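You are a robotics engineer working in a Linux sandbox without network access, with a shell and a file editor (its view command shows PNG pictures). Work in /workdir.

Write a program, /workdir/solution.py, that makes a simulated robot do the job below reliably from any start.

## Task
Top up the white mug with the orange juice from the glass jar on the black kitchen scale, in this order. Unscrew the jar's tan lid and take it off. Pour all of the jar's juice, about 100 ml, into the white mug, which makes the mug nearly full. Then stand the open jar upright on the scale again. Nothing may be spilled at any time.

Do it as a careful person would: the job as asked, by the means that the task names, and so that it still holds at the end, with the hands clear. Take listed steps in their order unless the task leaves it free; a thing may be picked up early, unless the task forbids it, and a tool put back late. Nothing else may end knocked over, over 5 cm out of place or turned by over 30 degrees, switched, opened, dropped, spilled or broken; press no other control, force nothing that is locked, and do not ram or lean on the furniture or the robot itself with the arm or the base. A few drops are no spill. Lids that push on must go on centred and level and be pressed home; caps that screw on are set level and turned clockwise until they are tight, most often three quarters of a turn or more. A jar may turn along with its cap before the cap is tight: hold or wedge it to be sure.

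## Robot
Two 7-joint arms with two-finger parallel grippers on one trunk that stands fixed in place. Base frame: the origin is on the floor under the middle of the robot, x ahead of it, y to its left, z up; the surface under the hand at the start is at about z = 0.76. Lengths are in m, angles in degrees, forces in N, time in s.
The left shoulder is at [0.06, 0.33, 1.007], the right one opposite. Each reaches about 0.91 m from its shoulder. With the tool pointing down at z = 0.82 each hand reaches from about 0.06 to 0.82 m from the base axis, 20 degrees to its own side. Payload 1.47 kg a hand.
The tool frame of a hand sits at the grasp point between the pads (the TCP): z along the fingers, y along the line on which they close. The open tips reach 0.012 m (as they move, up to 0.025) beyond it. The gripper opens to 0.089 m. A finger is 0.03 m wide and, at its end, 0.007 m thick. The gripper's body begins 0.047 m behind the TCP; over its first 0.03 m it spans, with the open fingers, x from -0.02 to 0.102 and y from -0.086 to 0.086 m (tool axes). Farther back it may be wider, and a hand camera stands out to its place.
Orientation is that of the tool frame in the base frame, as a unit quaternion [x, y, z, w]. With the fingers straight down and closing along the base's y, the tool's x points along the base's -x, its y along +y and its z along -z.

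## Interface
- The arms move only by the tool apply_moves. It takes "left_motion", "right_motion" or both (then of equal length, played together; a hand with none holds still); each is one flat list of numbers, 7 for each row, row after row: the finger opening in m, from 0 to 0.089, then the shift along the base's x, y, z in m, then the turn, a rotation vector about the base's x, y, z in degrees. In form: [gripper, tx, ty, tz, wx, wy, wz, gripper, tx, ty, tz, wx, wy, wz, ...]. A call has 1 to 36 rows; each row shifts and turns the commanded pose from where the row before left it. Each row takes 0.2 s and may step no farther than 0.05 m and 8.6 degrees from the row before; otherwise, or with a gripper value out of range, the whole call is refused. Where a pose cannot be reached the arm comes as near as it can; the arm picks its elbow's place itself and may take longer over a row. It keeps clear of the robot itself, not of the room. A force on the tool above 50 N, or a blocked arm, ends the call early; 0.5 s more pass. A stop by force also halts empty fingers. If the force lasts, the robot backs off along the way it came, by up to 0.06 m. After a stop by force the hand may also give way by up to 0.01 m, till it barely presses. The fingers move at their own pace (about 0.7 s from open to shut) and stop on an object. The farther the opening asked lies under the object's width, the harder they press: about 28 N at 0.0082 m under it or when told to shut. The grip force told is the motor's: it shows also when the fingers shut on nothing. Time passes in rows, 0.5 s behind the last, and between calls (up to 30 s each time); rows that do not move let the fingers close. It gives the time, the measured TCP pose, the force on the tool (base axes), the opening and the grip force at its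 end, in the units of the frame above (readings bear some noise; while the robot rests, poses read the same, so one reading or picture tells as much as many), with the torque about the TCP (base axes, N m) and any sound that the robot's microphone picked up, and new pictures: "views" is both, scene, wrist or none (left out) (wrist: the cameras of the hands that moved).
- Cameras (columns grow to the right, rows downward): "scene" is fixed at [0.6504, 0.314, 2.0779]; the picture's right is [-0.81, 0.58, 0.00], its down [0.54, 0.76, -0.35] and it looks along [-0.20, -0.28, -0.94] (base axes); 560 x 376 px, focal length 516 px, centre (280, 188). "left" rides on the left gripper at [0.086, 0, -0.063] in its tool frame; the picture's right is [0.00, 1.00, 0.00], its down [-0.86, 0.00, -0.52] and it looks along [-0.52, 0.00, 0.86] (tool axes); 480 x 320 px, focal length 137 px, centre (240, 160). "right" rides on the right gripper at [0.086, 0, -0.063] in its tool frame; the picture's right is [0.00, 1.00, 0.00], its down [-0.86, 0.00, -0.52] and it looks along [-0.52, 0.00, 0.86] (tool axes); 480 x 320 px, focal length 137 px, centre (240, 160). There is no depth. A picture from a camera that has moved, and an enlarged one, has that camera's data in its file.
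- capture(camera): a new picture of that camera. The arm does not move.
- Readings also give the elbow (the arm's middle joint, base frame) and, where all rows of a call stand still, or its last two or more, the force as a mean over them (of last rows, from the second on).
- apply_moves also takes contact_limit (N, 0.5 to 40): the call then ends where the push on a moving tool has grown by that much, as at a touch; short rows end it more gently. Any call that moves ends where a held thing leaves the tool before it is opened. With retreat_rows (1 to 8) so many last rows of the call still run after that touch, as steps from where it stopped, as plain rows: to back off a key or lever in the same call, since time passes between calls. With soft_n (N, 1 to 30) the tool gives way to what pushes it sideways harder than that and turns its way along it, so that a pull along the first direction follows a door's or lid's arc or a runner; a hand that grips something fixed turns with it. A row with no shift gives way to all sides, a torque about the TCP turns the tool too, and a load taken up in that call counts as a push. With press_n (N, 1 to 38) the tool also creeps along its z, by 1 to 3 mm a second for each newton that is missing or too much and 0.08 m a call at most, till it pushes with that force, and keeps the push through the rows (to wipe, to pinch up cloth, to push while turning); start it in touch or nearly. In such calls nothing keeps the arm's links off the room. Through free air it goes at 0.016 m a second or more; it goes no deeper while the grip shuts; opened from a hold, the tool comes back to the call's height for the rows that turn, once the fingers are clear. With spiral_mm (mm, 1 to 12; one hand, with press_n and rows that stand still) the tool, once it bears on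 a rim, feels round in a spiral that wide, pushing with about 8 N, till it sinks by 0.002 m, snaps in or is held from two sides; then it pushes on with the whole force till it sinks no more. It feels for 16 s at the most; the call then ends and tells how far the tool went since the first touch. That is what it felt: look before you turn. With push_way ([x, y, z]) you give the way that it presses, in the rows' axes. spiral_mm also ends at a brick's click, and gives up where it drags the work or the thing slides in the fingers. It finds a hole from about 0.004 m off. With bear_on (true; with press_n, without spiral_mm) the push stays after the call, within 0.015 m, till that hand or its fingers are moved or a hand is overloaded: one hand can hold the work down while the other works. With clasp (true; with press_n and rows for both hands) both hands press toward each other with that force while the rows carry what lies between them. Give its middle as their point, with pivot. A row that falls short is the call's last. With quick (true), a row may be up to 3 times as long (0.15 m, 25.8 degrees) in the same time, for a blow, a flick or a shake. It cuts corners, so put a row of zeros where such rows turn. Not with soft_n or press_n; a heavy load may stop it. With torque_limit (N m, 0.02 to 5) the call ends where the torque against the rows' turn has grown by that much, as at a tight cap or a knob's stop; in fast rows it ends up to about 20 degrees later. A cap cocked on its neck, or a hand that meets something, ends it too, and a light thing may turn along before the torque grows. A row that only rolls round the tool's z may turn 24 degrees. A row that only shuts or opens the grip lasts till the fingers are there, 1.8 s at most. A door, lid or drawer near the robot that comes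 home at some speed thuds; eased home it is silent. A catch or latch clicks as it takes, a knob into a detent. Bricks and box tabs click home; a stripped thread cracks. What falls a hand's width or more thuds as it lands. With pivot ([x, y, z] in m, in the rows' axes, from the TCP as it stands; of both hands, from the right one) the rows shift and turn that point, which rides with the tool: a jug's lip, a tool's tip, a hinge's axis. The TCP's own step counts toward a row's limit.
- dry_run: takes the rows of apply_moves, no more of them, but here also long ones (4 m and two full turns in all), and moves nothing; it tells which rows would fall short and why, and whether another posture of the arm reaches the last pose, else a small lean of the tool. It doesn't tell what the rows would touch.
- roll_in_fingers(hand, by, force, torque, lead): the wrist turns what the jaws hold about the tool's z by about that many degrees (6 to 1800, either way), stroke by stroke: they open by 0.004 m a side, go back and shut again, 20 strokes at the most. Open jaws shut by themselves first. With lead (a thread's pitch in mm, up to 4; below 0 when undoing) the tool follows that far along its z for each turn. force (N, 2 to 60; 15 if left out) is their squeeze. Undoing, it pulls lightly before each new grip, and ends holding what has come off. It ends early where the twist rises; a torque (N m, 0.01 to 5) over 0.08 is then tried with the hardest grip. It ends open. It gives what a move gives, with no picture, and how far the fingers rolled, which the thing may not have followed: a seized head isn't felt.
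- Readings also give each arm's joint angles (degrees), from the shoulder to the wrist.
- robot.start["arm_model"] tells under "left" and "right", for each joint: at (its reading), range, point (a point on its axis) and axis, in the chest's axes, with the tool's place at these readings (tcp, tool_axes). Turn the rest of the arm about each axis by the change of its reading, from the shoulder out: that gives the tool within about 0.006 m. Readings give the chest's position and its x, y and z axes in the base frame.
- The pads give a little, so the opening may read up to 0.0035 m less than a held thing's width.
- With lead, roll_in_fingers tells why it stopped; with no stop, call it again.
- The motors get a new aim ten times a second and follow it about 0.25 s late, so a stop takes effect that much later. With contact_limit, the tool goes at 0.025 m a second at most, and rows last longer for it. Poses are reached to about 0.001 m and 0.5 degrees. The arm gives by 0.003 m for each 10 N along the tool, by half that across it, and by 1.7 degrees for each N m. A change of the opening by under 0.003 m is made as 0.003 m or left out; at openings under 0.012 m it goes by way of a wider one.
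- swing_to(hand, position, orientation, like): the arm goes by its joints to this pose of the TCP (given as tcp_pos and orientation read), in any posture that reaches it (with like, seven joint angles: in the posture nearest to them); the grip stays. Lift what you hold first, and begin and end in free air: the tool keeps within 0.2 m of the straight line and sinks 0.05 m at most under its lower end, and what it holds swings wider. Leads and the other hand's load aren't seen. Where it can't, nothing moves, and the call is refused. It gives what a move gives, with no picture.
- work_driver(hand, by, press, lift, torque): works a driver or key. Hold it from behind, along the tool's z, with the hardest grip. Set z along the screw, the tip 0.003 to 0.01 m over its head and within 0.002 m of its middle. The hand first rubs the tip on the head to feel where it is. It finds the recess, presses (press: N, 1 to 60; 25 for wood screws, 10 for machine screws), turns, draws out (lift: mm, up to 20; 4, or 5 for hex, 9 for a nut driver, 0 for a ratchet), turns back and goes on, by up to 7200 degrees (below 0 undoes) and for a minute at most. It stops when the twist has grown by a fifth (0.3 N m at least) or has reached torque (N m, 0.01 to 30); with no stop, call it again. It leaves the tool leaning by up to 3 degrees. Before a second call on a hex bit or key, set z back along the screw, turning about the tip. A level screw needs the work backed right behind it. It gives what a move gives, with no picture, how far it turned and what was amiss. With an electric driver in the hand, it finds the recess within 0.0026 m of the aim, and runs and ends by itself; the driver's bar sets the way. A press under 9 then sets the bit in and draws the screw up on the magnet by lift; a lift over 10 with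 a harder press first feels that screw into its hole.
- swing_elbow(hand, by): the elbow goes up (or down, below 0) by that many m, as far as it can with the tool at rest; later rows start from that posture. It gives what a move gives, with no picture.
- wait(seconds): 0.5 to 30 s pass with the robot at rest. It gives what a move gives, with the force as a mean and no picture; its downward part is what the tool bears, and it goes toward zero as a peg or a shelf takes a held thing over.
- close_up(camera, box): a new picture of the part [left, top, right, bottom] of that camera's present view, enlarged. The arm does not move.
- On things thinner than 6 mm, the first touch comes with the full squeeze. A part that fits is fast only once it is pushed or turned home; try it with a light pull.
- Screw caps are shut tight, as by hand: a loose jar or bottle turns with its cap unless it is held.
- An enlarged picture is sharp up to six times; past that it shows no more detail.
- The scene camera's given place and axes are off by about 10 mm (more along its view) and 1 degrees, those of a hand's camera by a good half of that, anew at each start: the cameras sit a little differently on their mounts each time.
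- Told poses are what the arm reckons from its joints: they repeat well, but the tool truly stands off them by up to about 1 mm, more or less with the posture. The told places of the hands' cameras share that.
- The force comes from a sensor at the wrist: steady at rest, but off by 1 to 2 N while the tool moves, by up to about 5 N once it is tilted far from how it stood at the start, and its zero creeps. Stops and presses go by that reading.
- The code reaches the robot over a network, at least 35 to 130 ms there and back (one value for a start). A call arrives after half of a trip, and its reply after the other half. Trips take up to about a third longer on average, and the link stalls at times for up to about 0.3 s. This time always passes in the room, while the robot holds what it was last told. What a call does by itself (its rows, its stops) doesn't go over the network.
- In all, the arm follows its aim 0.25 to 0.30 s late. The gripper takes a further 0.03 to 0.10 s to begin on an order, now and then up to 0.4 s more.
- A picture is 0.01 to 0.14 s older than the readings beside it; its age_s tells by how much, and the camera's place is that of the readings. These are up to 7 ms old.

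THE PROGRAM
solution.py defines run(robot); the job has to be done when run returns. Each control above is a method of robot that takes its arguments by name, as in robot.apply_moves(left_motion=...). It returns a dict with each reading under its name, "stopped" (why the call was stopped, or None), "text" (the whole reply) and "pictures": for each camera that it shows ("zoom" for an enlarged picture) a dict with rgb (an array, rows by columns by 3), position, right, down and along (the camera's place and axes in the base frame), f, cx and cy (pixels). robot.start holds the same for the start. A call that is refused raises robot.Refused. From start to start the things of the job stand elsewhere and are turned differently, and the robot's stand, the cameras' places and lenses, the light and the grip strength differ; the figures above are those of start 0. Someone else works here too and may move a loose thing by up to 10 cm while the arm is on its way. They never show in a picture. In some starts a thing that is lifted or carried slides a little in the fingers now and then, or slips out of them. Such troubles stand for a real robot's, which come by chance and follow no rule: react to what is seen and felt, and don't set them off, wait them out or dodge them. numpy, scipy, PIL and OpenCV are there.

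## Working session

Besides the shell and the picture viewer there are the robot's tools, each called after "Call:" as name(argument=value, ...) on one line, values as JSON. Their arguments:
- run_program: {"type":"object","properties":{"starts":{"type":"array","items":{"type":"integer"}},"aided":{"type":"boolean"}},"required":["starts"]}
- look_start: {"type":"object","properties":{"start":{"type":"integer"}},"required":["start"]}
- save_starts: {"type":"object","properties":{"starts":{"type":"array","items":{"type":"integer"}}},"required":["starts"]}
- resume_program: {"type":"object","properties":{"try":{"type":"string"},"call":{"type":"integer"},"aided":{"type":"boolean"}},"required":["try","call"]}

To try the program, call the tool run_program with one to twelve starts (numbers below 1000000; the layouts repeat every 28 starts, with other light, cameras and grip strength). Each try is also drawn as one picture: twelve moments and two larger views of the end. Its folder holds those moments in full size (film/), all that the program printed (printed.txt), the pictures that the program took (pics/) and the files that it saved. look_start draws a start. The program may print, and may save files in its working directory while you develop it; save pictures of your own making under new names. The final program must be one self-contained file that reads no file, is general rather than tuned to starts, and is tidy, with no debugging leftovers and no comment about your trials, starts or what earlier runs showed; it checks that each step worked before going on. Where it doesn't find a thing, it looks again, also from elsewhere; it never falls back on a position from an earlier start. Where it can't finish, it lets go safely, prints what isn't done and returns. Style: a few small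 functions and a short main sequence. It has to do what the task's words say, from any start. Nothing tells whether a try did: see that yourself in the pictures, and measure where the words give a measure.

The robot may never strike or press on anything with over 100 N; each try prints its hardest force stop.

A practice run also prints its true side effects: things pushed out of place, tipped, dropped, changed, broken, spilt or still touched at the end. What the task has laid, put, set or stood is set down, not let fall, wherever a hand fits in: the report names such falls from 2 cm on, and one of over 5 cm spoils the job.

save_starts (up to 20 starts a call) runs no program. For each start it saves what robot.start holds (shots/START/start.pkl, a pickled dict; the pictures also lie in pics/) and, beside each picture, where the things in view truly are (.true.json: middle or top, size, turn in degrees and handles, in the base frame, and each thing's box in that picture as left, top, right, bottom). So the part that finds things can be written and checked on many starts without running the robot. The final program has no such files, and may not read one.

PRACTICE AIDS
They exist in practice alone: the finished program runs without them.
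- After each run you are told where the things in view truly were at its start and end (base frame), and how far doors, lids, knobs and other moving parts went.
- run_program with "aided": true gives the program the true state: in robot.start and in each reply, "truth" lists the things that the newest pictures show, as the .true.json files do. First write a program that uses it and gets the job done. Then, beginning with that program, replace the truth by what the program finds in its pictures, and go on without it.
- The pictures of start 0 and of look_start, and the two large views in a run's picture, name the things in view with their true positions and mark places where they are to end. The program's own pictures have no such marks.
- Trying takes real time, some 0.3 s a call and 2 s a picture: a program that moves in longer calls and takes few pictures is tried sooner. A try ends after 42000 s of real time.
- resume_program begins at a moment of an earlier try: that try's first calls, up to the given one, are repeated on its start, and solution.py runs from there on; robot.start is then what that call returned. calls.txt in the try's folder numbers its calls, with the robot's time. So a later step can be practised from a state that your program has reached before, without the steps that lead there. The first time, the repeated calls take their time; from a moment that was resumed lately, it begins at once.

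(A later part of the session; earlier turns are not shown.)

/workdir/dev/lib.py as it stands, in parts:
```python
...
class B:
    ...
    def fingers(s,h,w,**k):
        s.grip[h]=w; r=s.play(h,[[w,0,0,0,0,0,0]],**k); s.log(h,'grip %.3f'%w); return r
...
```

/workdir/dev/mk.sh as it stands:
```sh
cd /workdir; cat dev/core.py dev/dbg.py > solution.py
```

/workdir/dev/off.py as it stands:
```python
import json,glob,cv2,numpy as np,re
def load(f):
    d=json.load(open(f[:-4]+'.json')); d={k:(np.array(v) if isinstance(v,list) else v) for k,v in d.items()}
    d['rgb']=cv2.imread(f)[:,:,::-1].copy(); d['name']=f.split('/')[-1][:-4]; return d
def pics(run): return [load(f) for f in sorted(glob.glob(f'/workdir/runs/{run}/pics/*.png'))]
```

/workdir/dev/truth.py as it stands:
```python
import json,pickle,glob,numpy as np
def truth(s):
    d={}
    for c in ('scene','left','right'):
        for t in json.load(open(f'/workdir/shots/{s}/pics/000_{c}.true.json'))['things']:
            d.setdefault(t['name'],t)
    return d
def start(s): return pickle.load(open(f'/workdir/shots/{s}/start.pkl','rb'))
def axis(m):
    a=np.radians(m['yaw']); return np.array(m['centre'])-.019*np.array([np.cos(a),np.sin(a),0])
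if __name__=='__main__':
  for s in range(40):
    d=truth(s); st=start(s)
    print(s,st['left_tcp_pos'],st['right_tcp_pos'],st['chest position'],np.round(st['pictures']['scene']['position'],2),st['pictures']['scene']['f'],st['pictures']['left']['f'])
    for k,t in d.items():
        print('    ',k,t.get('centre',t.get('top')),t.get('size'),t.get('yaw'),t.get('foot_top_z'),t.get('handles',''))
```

View /workdir/dev/z.png

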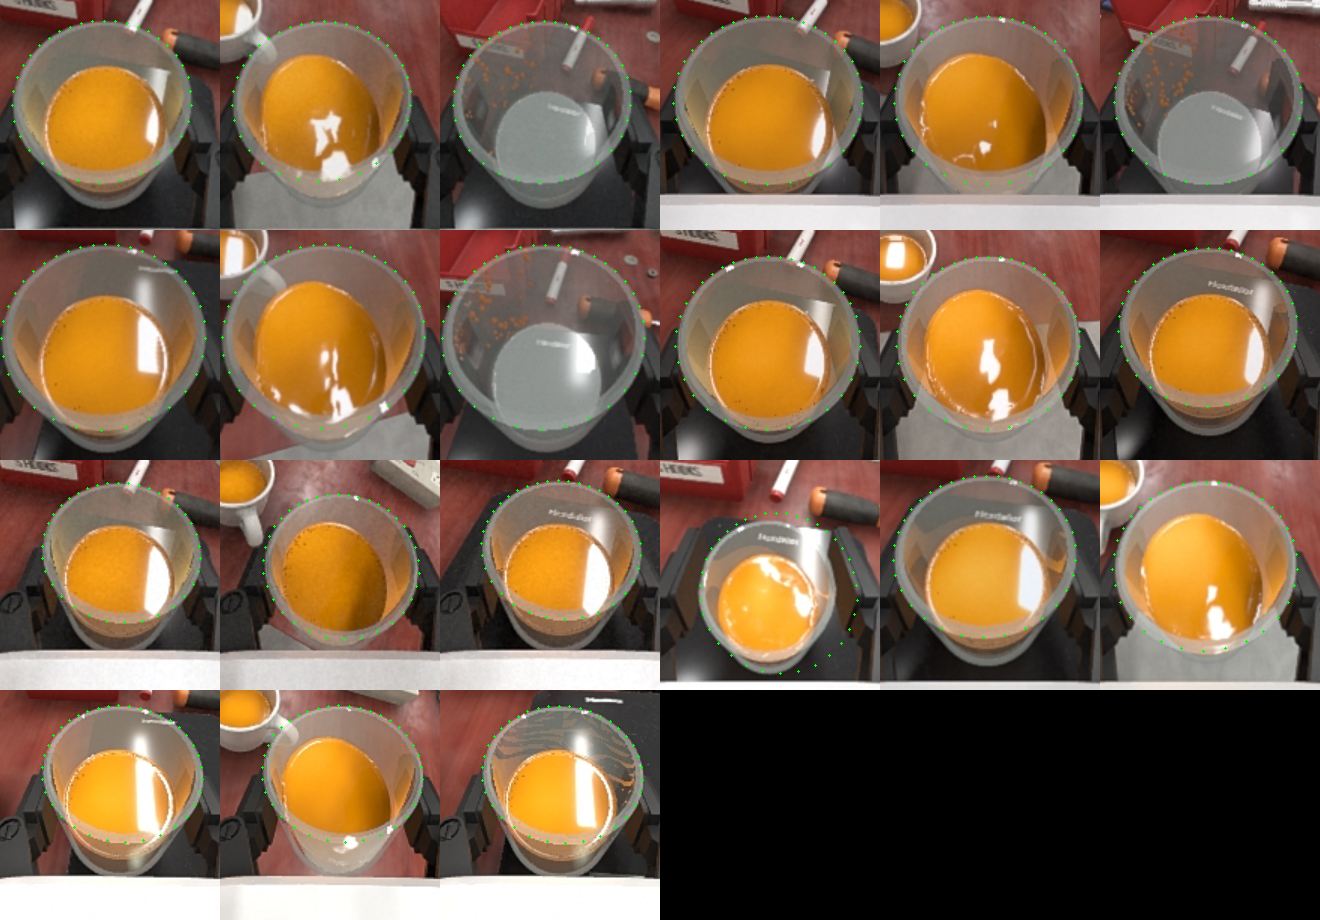

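```bash
cd /workdir; cat > dev/core.py <<'E'
"""Top up the white mug with the juice from the jar on the scale.

The right hand holds the jar and pours, the left hand unscrews the lid.
A place on the table is a complex number x + iy; a pose is (position, rotation matrix).
"""
from collections import namedtuple

import cv2
import numpy as np
from scipy.spatial.transform import Rotation

# A round top: its height, the colour channel that shows it best, and its edges as
# (radius, +1 where it gets brighter outward or -1 where it gets darker).
Top = namedtuple("Top", "name z channel edges")
LID = Top("lid", 0.868, 1, [(0.035, -1)])
RIM = Top("jar", 0.852, 2, [(0.035, -1)])
MUG = Top("mug", 0.855, 2, [(0.039, -1), (0.035, 1)])
Sight = namedtuple("Sight", "place centre axes")

SHOULDER = {"left": 0.06 + 0.33j, "right": 0.06 - 0.33j}
HAND_CAMERA = np.array([0.086, 0.0, -0.063])
SIDE_GRASP_POSTURE = [50, 55, 0, 90, -140, 55, 160]
OPEN, SHUT = 0.089, 0.0
TABLE_Z, JAR_FLOOR_Z, JAR_RADIUS = 0.76, 0.783, 0.035
HOLD_Z, HOLD_PITCH, HOLD_SHORT = 0.822, 13, 0.003    # the right hand on the standing jar
LID_GRASP_Z, LID_REST_Z = 0.876, 0.794               # the left hand on the lid: on the jar, on the table
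LID_REACH = 0.69                                     # of the left hand, pointing down
CARRY = 0.115                                        # lift at which the jar clears the mug
MOST_SLIDE = 0.014                                   # of the jar in the fingers
LIP_SHORT = 0.006                                    # of the mug's middle
LIP_HEIGHT = ([0, 30, 40, 50, 60, 70, 90], [0.112, 0.074, 0.058, 0.046, 0.038, 0.031, 0.024])
READY_TILT, FULL_TILT = 30, 114


class Trouble(Exception):
    """A step did not work."""


# Geometry

def heading(yaw):
    return np.exp(1j * np.radians(yaw))


def bearing(hand, place):
    return np.angle(place - SHOULDER[hand], deg=True)


def at(place, z):
    return np.stack(np.broadcast_arrays(np.real(place), np.imag(place), z), -1)


def square(half, cell):
    steps = np.arange(-round(half / cell), round(half / cell) + 1) * cell
    return steps[:, None] + 1j * steps


def aim(yaw, pitch):
    """The tool pointing along yaw and down by pitch, its camera on top."""
    level = np.array([[0, 0, 1], [0, -1, 0], [1, 0, 0]])
    return Rotation.from_euler("ZY", [yaw, pitch], degrees=True).as_matrix() @ level


def shifted(pose, sideways=0j, up=0.0):
    return pose[0] + at(sideways, up), pose[1]


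def holding(jar, yaw, lift=0.0, back=0.0):
    """The right hand's pose round the upright jar."""
    return at(jar - (HOLD_SHORT + back) * heading(yaw), HOLD_Z + lift), aim(yaw, HOLD_PITCH)


def pouring(mug, style, tilt, slide):
    """The right hand's pose with the jar tilted and its lip over the mug."""
    yaw = bearing("right", mug) + style[0] + style[1] * tilt
    way = heading(yaw + style[2])
    tip = Rotation.from_rotvec(at(1j * way, 0) * tilt, degrees=True).as_matrix()
    position, rotation = holding(-complex(*slide[:2]) * heading(yaw), yaw, -slide[2])
    lip = at(mug - LIP_SHORT * way, MUG.z + np.interp(tilt, *LIP_HEIGHT))
    return lip + tip @ (position - at(JAR_RADIUS * way, RIM.z)), tip @ rotation


# Pictures

def project(picture, points):
    right, down, along = np.moveaxis((points - picture["position"]) @ picture["axes"].T, -1, 0)
    scale = picture["f"] / np.maximum(along, 1e-3)
    return picture["cx"] + scale * right, picture["cy"] + scale * down


def sample(picture, points):
    """What the picture shows at a grid of points in space."""
    columns, rows = (np.clip(p, -1, 9999).astype(np.float32) for p in project(picture, points))
    return cv2.remap(picture["rgb"].astype(np.float32), columns, rows, cv2.INTER_LINEAR,
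                     borderMode=cv2.BORDER_REPLICATE)


def ramp(value, zero, one):
    return np.clip((value - zero) / (one - zero), 0, 1)


def colours(rgb):
    """How far each pixel is tan, juice orange and white, each from 0 to 1."""
    r, g, b = np.moveaxis(np.log(rgb + 8), -1, 0)
    red, yellow, lit = r - g, g - b, ramp(rgb[..., 1], 55, 95)
    tan = lit * ramp(yellow, 0.12, 0.22) * ramp(yellow, 0.8, 0.62) * ramp(red, 0.42, 0.3)
    juice = ramp(rgb[..., 0], 70, 110) * ramp(yellow, 0.5, 0.8) * ramp(red, 0.75, 0.6)
    white = lit * ramp(yellow, 0.35, 0.22) * ramp(red, 0.35, 0.22)
    return tan, juice, white


def ring_mean(mask, inner, outer, cell):
    radius = abs(square(outer, cell))
    ring = ((radius >= inner) & (radius <= outer)).astype(np.float32)
    return cv2.filter2D(mask, -1, ring / ring.sum(), borderType=cv2.BORDER_CONSTANT).clip(0)


def search(picture, top, near, half, cell=0.002):
    """The place in a square round near that best shows the lid's or mug's edges and colours, and its score."""
    places = near + square(half, cell)
    rgb = sample(picture, at(places, top.z))
    along_x, along_y = np.gradient(cv2.GaussianBlur(np.log(rgb[..., top.channel] + 30), (0, 0), 0.6), cell)
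    score = 0
    for way in heading(np.arange(48) * 7.5):
        slope = (along_x + 1j * along_y) / way
        for radius, sign in top.edges:
            edge = np.maximum(sign * slope.real - abs(slope.imag), 0)
            shift = np.round(-radius * way / cell)
            score += np.roll(edge / (edge + 25), (int(shift.real), int(shift.imag)), (0, 1)) / 48
    tan, juice, white = colours(rgb)
    if top is LID:
        score *= ring_mean(tan, 0, 0.031, cell) / 2
    else:
        score *= np.sqrt(ring_mean(white, 0.035, 0.039, cell) * ring_mean(np.maximum(white, juice), 0, 0.035, cell))
        score *= 0.3 + 0.2 * ramp(ring_mean(juice, 0, 0.035, cell), 0, 0.1)
    return places.flat[score.argmax()], score.max()


def fit(picture, top, place):
    """Fit the top's circles to the picture, near that place and at any distance. None if they are not there."""
    centre, ways = at(place, top.z), at(heading(np.arange(72) * 5), 0)
    ray = centre - picture["position"]
    steps = np.mgrid[-3:4, -3:4, -3:4].reshape(3, -1).T @ np.array([[1, 0, 0], [0, 1, 0], ray / JAR_RADIUS]) / 3
    brightness = np.log(picture["rgb"][..., top.channel] + 30.0)
    for reach in 0.008 * 0.5 ** np.arange(5):
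        gap = max(reach / 2, 0.0005)
        blur = max(0.5, 0.6 * gap * picture["f"] / np.linalg.norm(ray))
        soft = dict(picture, rgb=cv2.GaussianBlur(brightness, (0, 0), blur))
        centres, score = centre + reach * steps, 0
        for radius, sign in top.edges:
            outside, inside = (sample(soft, centres[:, None] + (radius + g) * ways) for g in (gap, -gap))
            edge = np.maximum(sign * (outside - inside), 0)
            score += (edge / (edge + 0.1)).mean(1) / len(top.edges)
        centre = centres[score.argmax()]
    ray = centre - picture["position"]
    level = centre + ray * (top.z - centre[2]) / ray[2]
    return Sight(complex(*level[:2]), centre, picture["axes"]) if score.max() > 0.48 else None


# The robot

class Bot:
    """The robot with its latest readings, the grips asked for and what is known of its cameras' mounts."""

    def __init__(self, robot):
        self.robot, self.readings = robot, dict(robot.start)
        self.opening = {"left": OPEN, "right": OPEN}
        self.mount_error = {camera: np.zeros(3) for camera in ("scene", "left", "right")}
        self.home = self.seat = None    # where the jar stood at first, and where it was put down last
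        self.yaw = None                 # of the right hand on the standing jar

    def call(self, control, **arguments):
        reply = getattr(self.robot, control)(**arguments)
        self.readings.update(reply)
        return reply

    def pose(self, hand):
        rotation = Rotation.from_quat(self.readings[hand + "_orientation"]).as_matrix()
        return np.array(self.readings[hand + "_tcp_pos"]), rotation

    def rows(self, hand, poses, step, degrees):
        rows, last = [], self.pose(hand)
        for pose in poses:
            shift, turn = pose[0] - last[0], Rotation.from_matrix(pose[1] @ last[1].T).as_rotvec(degrees=True)
            count = int(max(np.linalg.norm(shift) / step, np.linalg.norm(turn) / degrees)) + 1
            rows += [[self.opening[hand], *shift / count, *turn / count]] * count
            last = pose
        return np.array(rows)

    def attempt(self, hand, *poses, step=0.045, degrees=8.55, **options):
        """Move through the poses; tells why the hand was stopped, if it was."""
        rows = self.rows(hand, poses, step, degrees)
        for first in range(0, len(rows), 36):
            motion = {hand + "_motion": rows[first:first + 36].ravel().tolist()}
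            stopped = self.call("apply_moves", **motion, **options)["stopped"]
            if stopped:
                return stopped
        return None

    def move(self, hand, *poses, **options):
        stopped = self.attempt(hand, *poses, **options)
        if stopped or np.linalg.norm(self.pose(hand)[0] - poses[-1][0]) > 0.01:
            raise Trouble(f"the {hand} hand did not arrive: {stopped or 'out of reach'}")

    def touches(self, hand, pose, newtons, step=0.004):
        """Go gently to the pose; tells whether something was met on the way."""
        return bool(self.attempt(hand, pose, step=step, contact_limit=newtons))

    def reaches(self, hand, poses):
        motion = {hand + "_motion": self.rows(hand, poses, 1.0, 90).ravel().tolist()}
        return "every row is in reach" in self.robot.dry_run(**motion)["text"]

    def grip(self, hand, opening):
        self.opening[hand] = opening
        self.call("apply_moves", **{hand + "_motion": [opening] + [0.0] * 6})

    def holds(self, hand):
        """Whether the hand is shut on something as wide as the jar and its lid."""
        return self.opening[hand] == SHUT and abs(self.readings[hand + "_width"] - 2 * JAR_RADIUS) < 0.006

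    def picture(self, camera, box=None):
        if box is None:
            picture = self.call("capture", camera=camera)["pictures"][camera]
        else:
            picture = self.call("close_up", camera=camera, box=box)["pictures"]["zoom"]
        axes = np.array([picture["right"], picture["down"], picture["along"]])
        return dict(picture, axes=axes, position=picture["position"] + self.mount_error[camera] @ axes)

    def look(self, camera, top, near=0.65 + 0j, half=0.6):
        """This camera's sight of the lid or the mug, or None."""
        picture = self.picture(camera)
        place, score = search(picture, top, near, half)
        if score < 0.2:
            return None
        columns, rows = project(picture, at(place + square(0.05, 0.05), top.z))
        height, width = picture["rgb"].shape[:2]
        box = np.clip([columns.min(), rows.min(), columns.max(), rows.max()], 0, [width, height] * 2)
        return fit(self.picture(camera, box.tolist()), top, place)

    def calibrate(self, camera, sight, true_centre):
        self.mount_error[camera] += sight.axes @ (true_centre - sight.centre)


# Finding things

def park_left(bot):
    bot.move("left", (at(0.42 + 0.42j, 1.12), aim(-60, 90)))


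def find(bot, top):
    """The rough place of the lid or the mug; the left camera looks from elsewhere if need be."""
    for camera in ("scene", "right", "left"):
        sight = bot.look(camera, top)
        if sight:
            return sight.place
    for place, yaw in ((0.5 + 0.25j, -15), (0.5 + 0.1j, -45)):
        bot.move("left", (at(place, 1.2), aim(yaw, 55)))
        sight = bot.look("left", top)
        park_left(bot)
        if sight:
            return sight.place
    raise Trouble(f"the {top.name} is not to be seen")


def look_down_on_lid(bot, near, yaw, height):
    rotation = aim(yaw, 59)
    bot.move("left", (at(near, LID.z + height) - rotation @ HAND_CAMERA, rotation))
    return bot.look("left", LID, near, 0.2)


def survey_jar(bot):
    """The jar's exact place. Two looks with the hand turned cancel the error of the camera's mount."""
    for _ in range(3):
        first = look_down_on_lid(bot, find(bot, LID), -55, 0.21)
        second = first and look_down_on_lid(bot, first.place, 35, 0.21)
        if second and abs(second.place - first.place) < 0.025:
            jar = (complex(*first.centre[:2]) * 1j - complex(*second.centre[:2])) / (1j - 1)
            bot.calibrate("left", second, at(jar, LID.z))
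            return jar
        park_left(bot)
    raise Trouble("the jar's place could not be measured")


def bare_spot(bot, jar):
    """The plainest patch of table left of the scale, as the left camera sees it."""
    picture, liked = bot.picture("left"), jar - 0.05 + 0.195j
    spots = (liked + 0.015j + square(0.03, 0.015)).ravel()
    patches = np.log(sample(picture, at(spots[:, None] + square(0.055, 0.005).ravel(), TABLE_Z)) + 30)
    oddness = abs(patches - np.median(patches, (0, 1))).max(2).clip(0.3).mean(1)
    return spots[np.argmin(oddness + 0.05 * abs(spots - liked))]


def view_of_held_jar(bot):
    """The right camera's picture, placed as if the hand held the jar standing at the origin."""
    picture, (position, rotation), upright = bot.picture("right"), bot.pose("right"), holding(0j, 0)
    turn = rotation @ upright[1].T
    return dict(picture, position=(picture["position"] - position) @ turn + upright[0], axes=picture["axes"] @ turn)


def shows_juice(view):
    return colours(sample(view, at(square(0.018, 0.002), JAR_FLOOR_Z)))[1].mean() > 0.2


def jar_slide(bot):
    """How far the open jar has slid in the fingers (ahead, left, up), or None if it is no longer held well."""
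    rim = bot.holds("right") and fit(view_of_held_jar(bot), RIM, 0j)
    if rim and np.linalg.norm(rim.centre - at(0j, RIM.z)) < MOST_SLIDE:
        return rim.centre - at(0j, RIM.z)
    return None


# Taking and putting down

def grasp_yaw(jar, mug):
    """A yaw that suits the right wrist and keeps the knuckles off the mug and its handle."""
    yaws = bearing("right", jar) - np.arange(25, 51, 5)
    flank = np.array([-0.02 - 0.06j, -0.058 - 0.086j, -0.1 - 0.055j, -0.15 - 0.05j])
    gaps = abs(jar + heading(yaws)[:, None] * flank - mug).min(1)
    return yaws[np.argmax(gaps.clip(0, 0.09))]


def close_on_jar(bot, jar, yaw):
    if not bot.touches("right", holding(jar, yaw), 6):
        bot.grip("right", SHUT)
    return bot.holds("right")


def take_jar(bot):
    """Close the right hand round the jar where it stands. Gives a free spot for the lid."""
    for _ in range(3):
        jar = survey_jar(bot)
        spot = bare_spot(bot, jar)
        park_left(bot)
        sight = bot.look("scene", LID, jar, 0.12)
        if sight:
            bot.calibrate("scene", sight, at(jar, LID.z))
        yaw = grasp_yaw(jar, find(bot, MUG))
        position, rotation = holding(jar, yaw, 0.12, 0.1)
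        bot.call("swing_to", hand="right", position=position.tolist(), like=SIDE_GRASP_POSTURE,
                 orientation=Rotation.from_matrix(rotation).as_quat().tolist())
        sight = bot.look("right", LID, jar, 0.12)
        if sight and abs(sight.place - jar) < 0.02:
            bot.move("right", holding(jar, yaw, 0.075, 0.008))
            if close_on_jar(bot, jar, yaw):
                bot.home, bot.seat, bot.yaw = jar, jar, yaw
                return spot
            bot.grip("right", OPEN)
            bot.move("right", holding(jar, yaw, 0.075, 0.008))
        bot.move("right", holding(jar - 0.15j, yaw, 0.2, 0.12))
    raise Trouble("the jar could not be grasped")


def set_down(bot, hand, pose):
    """Lower what the hand holds toward the pose until it is borne from below, then open."""
    for _ in range(4):
        before = bot.pose(hand)[0][2]
        touched = bot.touches(hand, shifted(pose, up=-0.004), 3.5, step=0.003)
        height = bot.pose(hand)[0][2]
        if not touched or height < pose[0][2] + 0.003 or height > before - 0.002:
            break
    bot.grip(hand, OPEN)


def stand_jar(bot, place):
    """Stand the jar at the place on the scale and open the hand."""
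    if bot.holds("right") and bot.pose("right")[0][2] > HOLD_Z + 0.06:
        bot.attempt("right", holding(place, bot.yaw, CARRY), holding(place, bot.yaw, 0.045), step=0.035, degrees=6)
    if bot.holds("right"):
        bot.seat = place
        set_down(bot, "right", holding(place, bot.yaw))
    elif abs(complex(*bot.pose("right")[0][:2]) - place) < 0.09 and bot.pose("right")[0][2] < HOLD_Z + 0.06:
        bot.grip("right", OPEN)
    else:
        raise Trouble("the jar fell out of the fingers")


def regrasp(bot, place):
    stand_jar(bot, place)
    bot.seat = complex(*bot.pose("right")[0][:2]) + HOLD_SHORT * heading(bot.yaw)
    if not close_on_jar(bot, bot.seat, bot.yaw):
        raise Trouble("the jar could not be grasped again")


# The lid

def bring_in_reach(bot):
    """Where the left hand cannot reach the lid, stand the jar nearer to it on the scale."""
    too_far = abs(bot.home - SHOULDER["left"]) - LID_REACH
    if too_far > 0:
        nearer = bot.home + min(1.1 * too_far, 0.075) * heading(142)
        bot.attempt("right", holding(bot.home, bot.yaw, 0.008), holding(nearer, bot.yaw, 0.008), step=0.012)
        regrasp(bot, nearer)


def unscrew_lid(bot):
    """Turn the lid back by a full turn, slowly so that the pads do not skid, and draw it off."""
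    sight = look_down_on_lid(bot, bot.seat, bot.yaw, 0.25)
    if not sight or abs(sight.place - bot.seat) > 0.012:
        raise Trouble("the lid is not where the right hand holds the jar")
    start, end = ((at(sight.place, LID_GRASP_Z), aim(bot.yaw + turn, 90)) for turn in (-36, 36))
    bot.move("left", shifted(start, up=0.09), shifted(start, up=0.035))
    if bot.touches("left", start, 8):
        raise Trouble("the left hand met something above the lid")
    for stroke in range(5):
        if stroke:
            bot.grip("left", 0.084)
            bot.move("left", start)
        bot.grip("left", SHUT)
        if not bot.holds("left"):
            raise Trouble("the left hand found no lid")
        bot.move("left", end, degrees=2.05)
    bot.attempt("left", shifted(end, up=0.028), step=0.001)
    return bot.holds("left") and bot.readings["left_wrist_force"][2] > -5


def take_lid_off(bot, spot):
    """Take the lid off and lay it on the spot; the open jar's rim then calibrates the right camera."""
    rest = at(spot, LID_REST_Z), aim(0, 90)
    for _ in range(3):
        if unscrew_lid(bot):
            aside = shifted(bot.pose("left"), 0.1j * heading(bot.yaw))
            bot.attempt("left", aside, shifted(rest, up=0.05), shifted(rest, up=0.015), step=0.03)
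            if bot.holds("left"):
                set_down(bot, "left", rest)
            else:
                print("The lid slipped out of the fingers.")
        bot.grip("left", OPEN)
        bot.move("left", (at(complex(*bot.pose("left")[0][:2]), 0.98), bot.pose("left")[1]))
        park_left(bot)
        view = view_of_held_jar(bot)
        rim = fit(view, RIM, 0j)
        if rim and shows_juice(view):
            bot.calibrate("right", rim, at(0j, RIM.z))
            return
        regrasp(bot, bot.seat)
    raise Trouble("the lid does not come off")


# The pour

def pouring_style(bot, mug):
    """A (yaw from the mug's bearing, yaw per degree of tilt, side of the lip) that the arm can follow."""
    for style in [(-25, gain, side) for side in (45, 55) for gain in (0.15, 0.3, 0.45)]:
        tilts = np.linspace(0, FULL_TILT + 4, 12)
        if bot.reaches("right", [pouring(mug, style, tilt, np.zeros(3)) for tilt in tilts]):
            return style
    raise Trouble("the mug is out of reach")


def lift_jar(bot):
    """Lift the jar, at first only a little to see that the grasp holds. Gives its slide."""
    for _ in range(4):
        bot.attempt("right", holding(bot.seat, bot.yaw, 0.03), step=0.008)
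        slide = jar_slide(bot)
        if slide is not None:
            bot.move("right", holding(bot.seat, bot.yaw, CARRY), step=0.03)
            return slide
        regrasp(bot, bot.seat)
    raise Trouble("the jar does not stay in the fingers")


def bring_to_mug(bot):
    """Bring the jar up to the mug, ready to pour, with a close look at both. Gives the pour's poses."""
    for _ in range(4):
        mug = find(bot, MUG)
        slide = lift_jar(bot)
        style = pouring_style(bot, mug)
        back = -0.07 * heading(bearing("right", mug) + style[0] + style[2])
        upright = shifted(pouring(mug, style, 0, slide), back)
        bot.move("right", upright, shifted(pouring(mug, style, READY_TILT, slide), back, 0.03), step=0.03, degrees=6)
        sight, slide = bot.look("right", MUG, mug, 0.2), jar_slide(bot)
        if sight and slide is not None:
            style = style if abs(sight.place - mug) < 0.03 else pouring_style(bot, sight.place)
            poses = [pouring(sight.place, style, tilt, slide) for tilt in np.linspace(READY_TILT, FULL_TILT, 12)]
            return [shifted(pouring(sight.place, style, 0, slide), up=0.01)] + poses
        bot.move("right", upright, degrees=6)
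        regrasp(bot, bot.seat)
    raise Trouble("the jar could not be brought to the mug safely")


def pour(bot):
    """Tip the jar in one brisk sweep, so that the juice leaves the lip instead of running down the glass."""
    upright, ready, *sweep = bring_to_mug(bot)
    bot.move("right", shifted(ready, up=0.015), ready, step=0.02)
    bot.move("right", *sweep)
    bot.call("wait", seconds=2)
    bot.move("right", *sweep[-2::-1], ready, upright)
    bot.move("right", holding(bot.home, bot.yaw, CARRY))
    if shows_juice(view_of_held_jar(bot)):
        raise Trouble("there is juice left in the jar")


def withdraw(bot):
    bot.move("right", holding(bot.seat, bot.yaw, 0.075, 0.008), holding(bot.seat, bot.yaw, 0.18, 0.1), step=0.02)


def let_go(bot):
    """Put down what is still held and take both hands up."""
    for hand in ("left", "right"):
        position, rotation = bot.pose(hand)
        try:
            if hand == "right" and bot.holds(hand):
                if position[2] > HOLD_Z + 0.06:
                    bot.attempt(hand, (at(complex(*position[:2]), HOLD_Z + CARRY + 0.03), rotation))
                stand_jar(bot, bot.home if position[2] > HOLD_Z + 0.06 else bot.seat)
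            elif bot.holds(hand):
                set_down(bot, hand, (at(complex(*position[:2]), LID_REST_Z), rotation))
            bot.grip(hand, OPEN)
            position, rotation = bot.pose(hand)
            bot.attempt(hand, (at(complex(*position[:2]), max(position[2], 1.0)), rotation), step=0.02)
            if hand == "left":
                park_left(bot)
        except (Trouble, bot.robot.Refused) as trouble:
            print(f"The {hand} hand could not let go properly: {trouble}.")


def run(robot):
    bot = Bot(robot)
    to_do = ["take the lid off", "pour the juice", "stand the jar on the scale"]
    try:
        park_left(bot)
        lid_spot = take_jar(bot)
        bring_in_reach(bot)
        take_lid_off(bot, lid_spot)
        to_do.pop(0)
        pour(bot)
        to_do.pop(0)
        stand_jar(bot, bot.home)
        withdraw(bot)
    except (Trouble, robot.Refused) as trouble:
        print(f"Not done: {', '.join(to_do)} ({trouble}).")
        let_go(bot)
E
cat > dev/dbg.py <<'E'


# ---- development wrapper ----
np.set_printoptions(precision=4, suppress=True, linewidth=200)
_log = open('log.txt', 'w')
def _p(*a): print(*a, file=_log); _log.flush()
_call = Bot.call
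def _call2(self, control, **k):
    t = self.readings['clock']; r = _call(self, control, **k)
    if control in ('apply_moves', 'swing_to', 'wait'):
        for h in ('left', 'right'):
            if h + '_motion' in k or k.get('hand') == h or (control == 'wait' and h == 'right'):
                n = self.readings
                _p('%.1f' % n['clock'], control[:5], h[0], len(k.get(h + '_motion', [])) // 7, '%.1fs' % (n['clock'] - t), n[h + '_tcp_pos'], 'F', n[h + '_wrist_force'], 'T', n[h + '_torque'], 'w', n[h + '_width'], n[h + '_gripper_force'], np.round(n[h + '_joint angles']).astype(int).tolist(), r.get('heard') or '', r['stopped'] or '')
    if r.get('heard') and r['heard'] != 'pop': print('heard', r['heard'], 'at', r['clock'])
    return r
Bot.call = _call2
_search = search
def search(picture, top, near, half):
    p, s = _search(picture, top, near, half); _p('   search', top.name, '%.4f %.4f score %.2f' % (p.real, p.imag, s)); return p, s
_fit = fit
def fit(picture, top, place):
    r = _fit(picture, top, place); _p('   fit', top.name, r and (np.round(r.place, 4), r.centre)); return r
_look = Bot.look
def _look2(self, camera, top, *a):
    _p('  look', camera, top.name); return _look(self, camera, top, *a)
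Bot.look = _look2
def _wrap(name, loud=None):
    f = globals()[name]
    def g(*a, **k):
        _p('>>', name); r = f(*a, **k); _p('<<', name, r if name != 'bring_to_mug' else '')
        if loud: print(loud(r), end='; ')
        return r
    globals()[name] = g
for _n in ('take_jar', 'bare_spot', 'set_down', 'bring_in_reach', 'unscrew_lid', 'take_lid_off', 'pour', 'stand_jar', 'pouring_style', 'grasp_yaw', 'find', 'bring_to_mug', 'shows_juice', 'let_go'): _wrap(_n)
_wrap('survey_jar', lambda r: 'jar %.4f %.4f' % (r.real, r.imag))
_wrap('jar_slide', lambda r: 'slide %s' % (None if r is None else np.round(r * 1e3).astype(int).tolist()))
_wrap('regrasp', lambda r: 'REGRASP')
_run = run
def run(robot):
    _run(robot)
    b = Bot(robot)
    pic = b.picture('scene'); p, s = _search(pic, MUG, .65 + 0j, .6)
    c, r = project(pic, at(p + square(.08, .08), .82)); H, W = pic['rgb'].shape[:2]
    z = b.picture('scene', np.clip([c.min(), r.min(), c.max(), r.max()], 0, [W, H] * 2).tolist()); cv2.imwrite('end_mug.png', z['rgb'][:, :, ::-1])
E
bash dev/mk.sh; cd dev; cat > f3.py <<'E'
from core import *
import core
from off import *
from truth import truth,axis
def ax(p): return dict(p,axes=np.array([p['right'],p['down'],p['along']]))
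for run in ['023_start4']+['024_start%d'%s for s in (0,6,8,13,22,26)]:
    s=int(run.split('start')[1]); T=truth(s); J=complex(*T['frosted glass jar']['centre'][:2]); M=complex(*axis(T['mug'])[:2])
    P=[ax(p) for p in pics(run)]; o=[]
    for a,p in zip(P,P[1:]):
        if 'zoom' in p['name'] and 'scene' in a['name']:
            n=int(a['name'][:3])
            q,sc=search(a,MUG,.65+0j,.6); q2,sc2=search(a,MUG,J,.06+.02); u,v=project(p,at(q,MUG.z))
            f=fit(p,MUG,q) if abs(u-280)<80 and abs(v-188)<80 else 0
            o.append('%d: %.2f (jar %.2f) e%.3f %s'%(n,sc,sc2,abs(q-M),f and 'fit%.3f'%abs(f.place-q)))
    print(run,' | '.join(o))
E
python f3.py
```

```text
023_start4 2: 0.53 (jar 0.01) e0.016 0 | 13: 0.53 (jar 0.01) e0.016 0 | 15: 0.53 (jar 0.01) e0.016 fit0.002 | 69: 0.54 (jar 0.21) e0.016 fit0.002 | 95: 0.55 (jar 0.13) e0.016 fit0.002
024_start0 2: 0.45 (jar 0.02) e0.032 0 | 13: 0.45 (jar 0.02) e0.032 0 | 15: 0.45 (jar 0.02) e0.032 fit0.002 | 69: 0.45 (jar 0.28) e0.032 fit0.002 | 95: 0.43 (jar 0.16) e0.032 fit0.002
024_start6 2: 0.62 (jar 0.02) e0.038 0 | 13: 0.62 (jar 0.02) e0.038 0 | 15: 0.62 (jar 0.02) e0.038 fit0.002 | 76: 0.63 (jar 0.22) e0.038 fit0.002 | 103: 0.61 (jar 0.14) e0.038 fit0.002
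024_start8 2: 0.72 (jar 0.14) e0.026 0 | 13: 0.72 (jar 0.14) e0.026 0 | 15: 0.72 (jar 0.14) e0.026 fit0.001 | 66: 0.72 (jar 0.29) e0.026 fit0.001 | 151: 0.72 (jar 0.12) e0.026 fit0.001
024_start13 2: 0.69 (jar 0.03) e0.016 0 | 13: 0.70 (jar 0.03) e0.016 0 | 15: 0.69 (jar 0.03) e0.016 fit0.001 | 77: 0.71 (jar 0.18) e0.016 fit0.001 | 129: 0.70 (jar 0.15) e0.016 fit0.001
024_start22 2: 0.63 (jar 0.03) e0.008 0 | 13: 0.63 (jar 0.03) e0.008 0 | 15: 0.63 (jar 0.03) e0.008 fit0.000 | 72: 0.65 (jar 0.19) e0.008 fit0.000 | 117: 0.59 (jar 0.15) e0.008 fit0.000
024_start26 2: 0.69 (jar 0.01) e0.015 0 | 13: 0.69 (jar 0.01) e0.015 0 | 15: 0.69 (jar 0.01) e0.015 fit0.001 | 75: 0.69 (jar 0.20) e0.015 fit0.001 | 188: 0.69 (jar 0.21) e0.015 fit0.000
```

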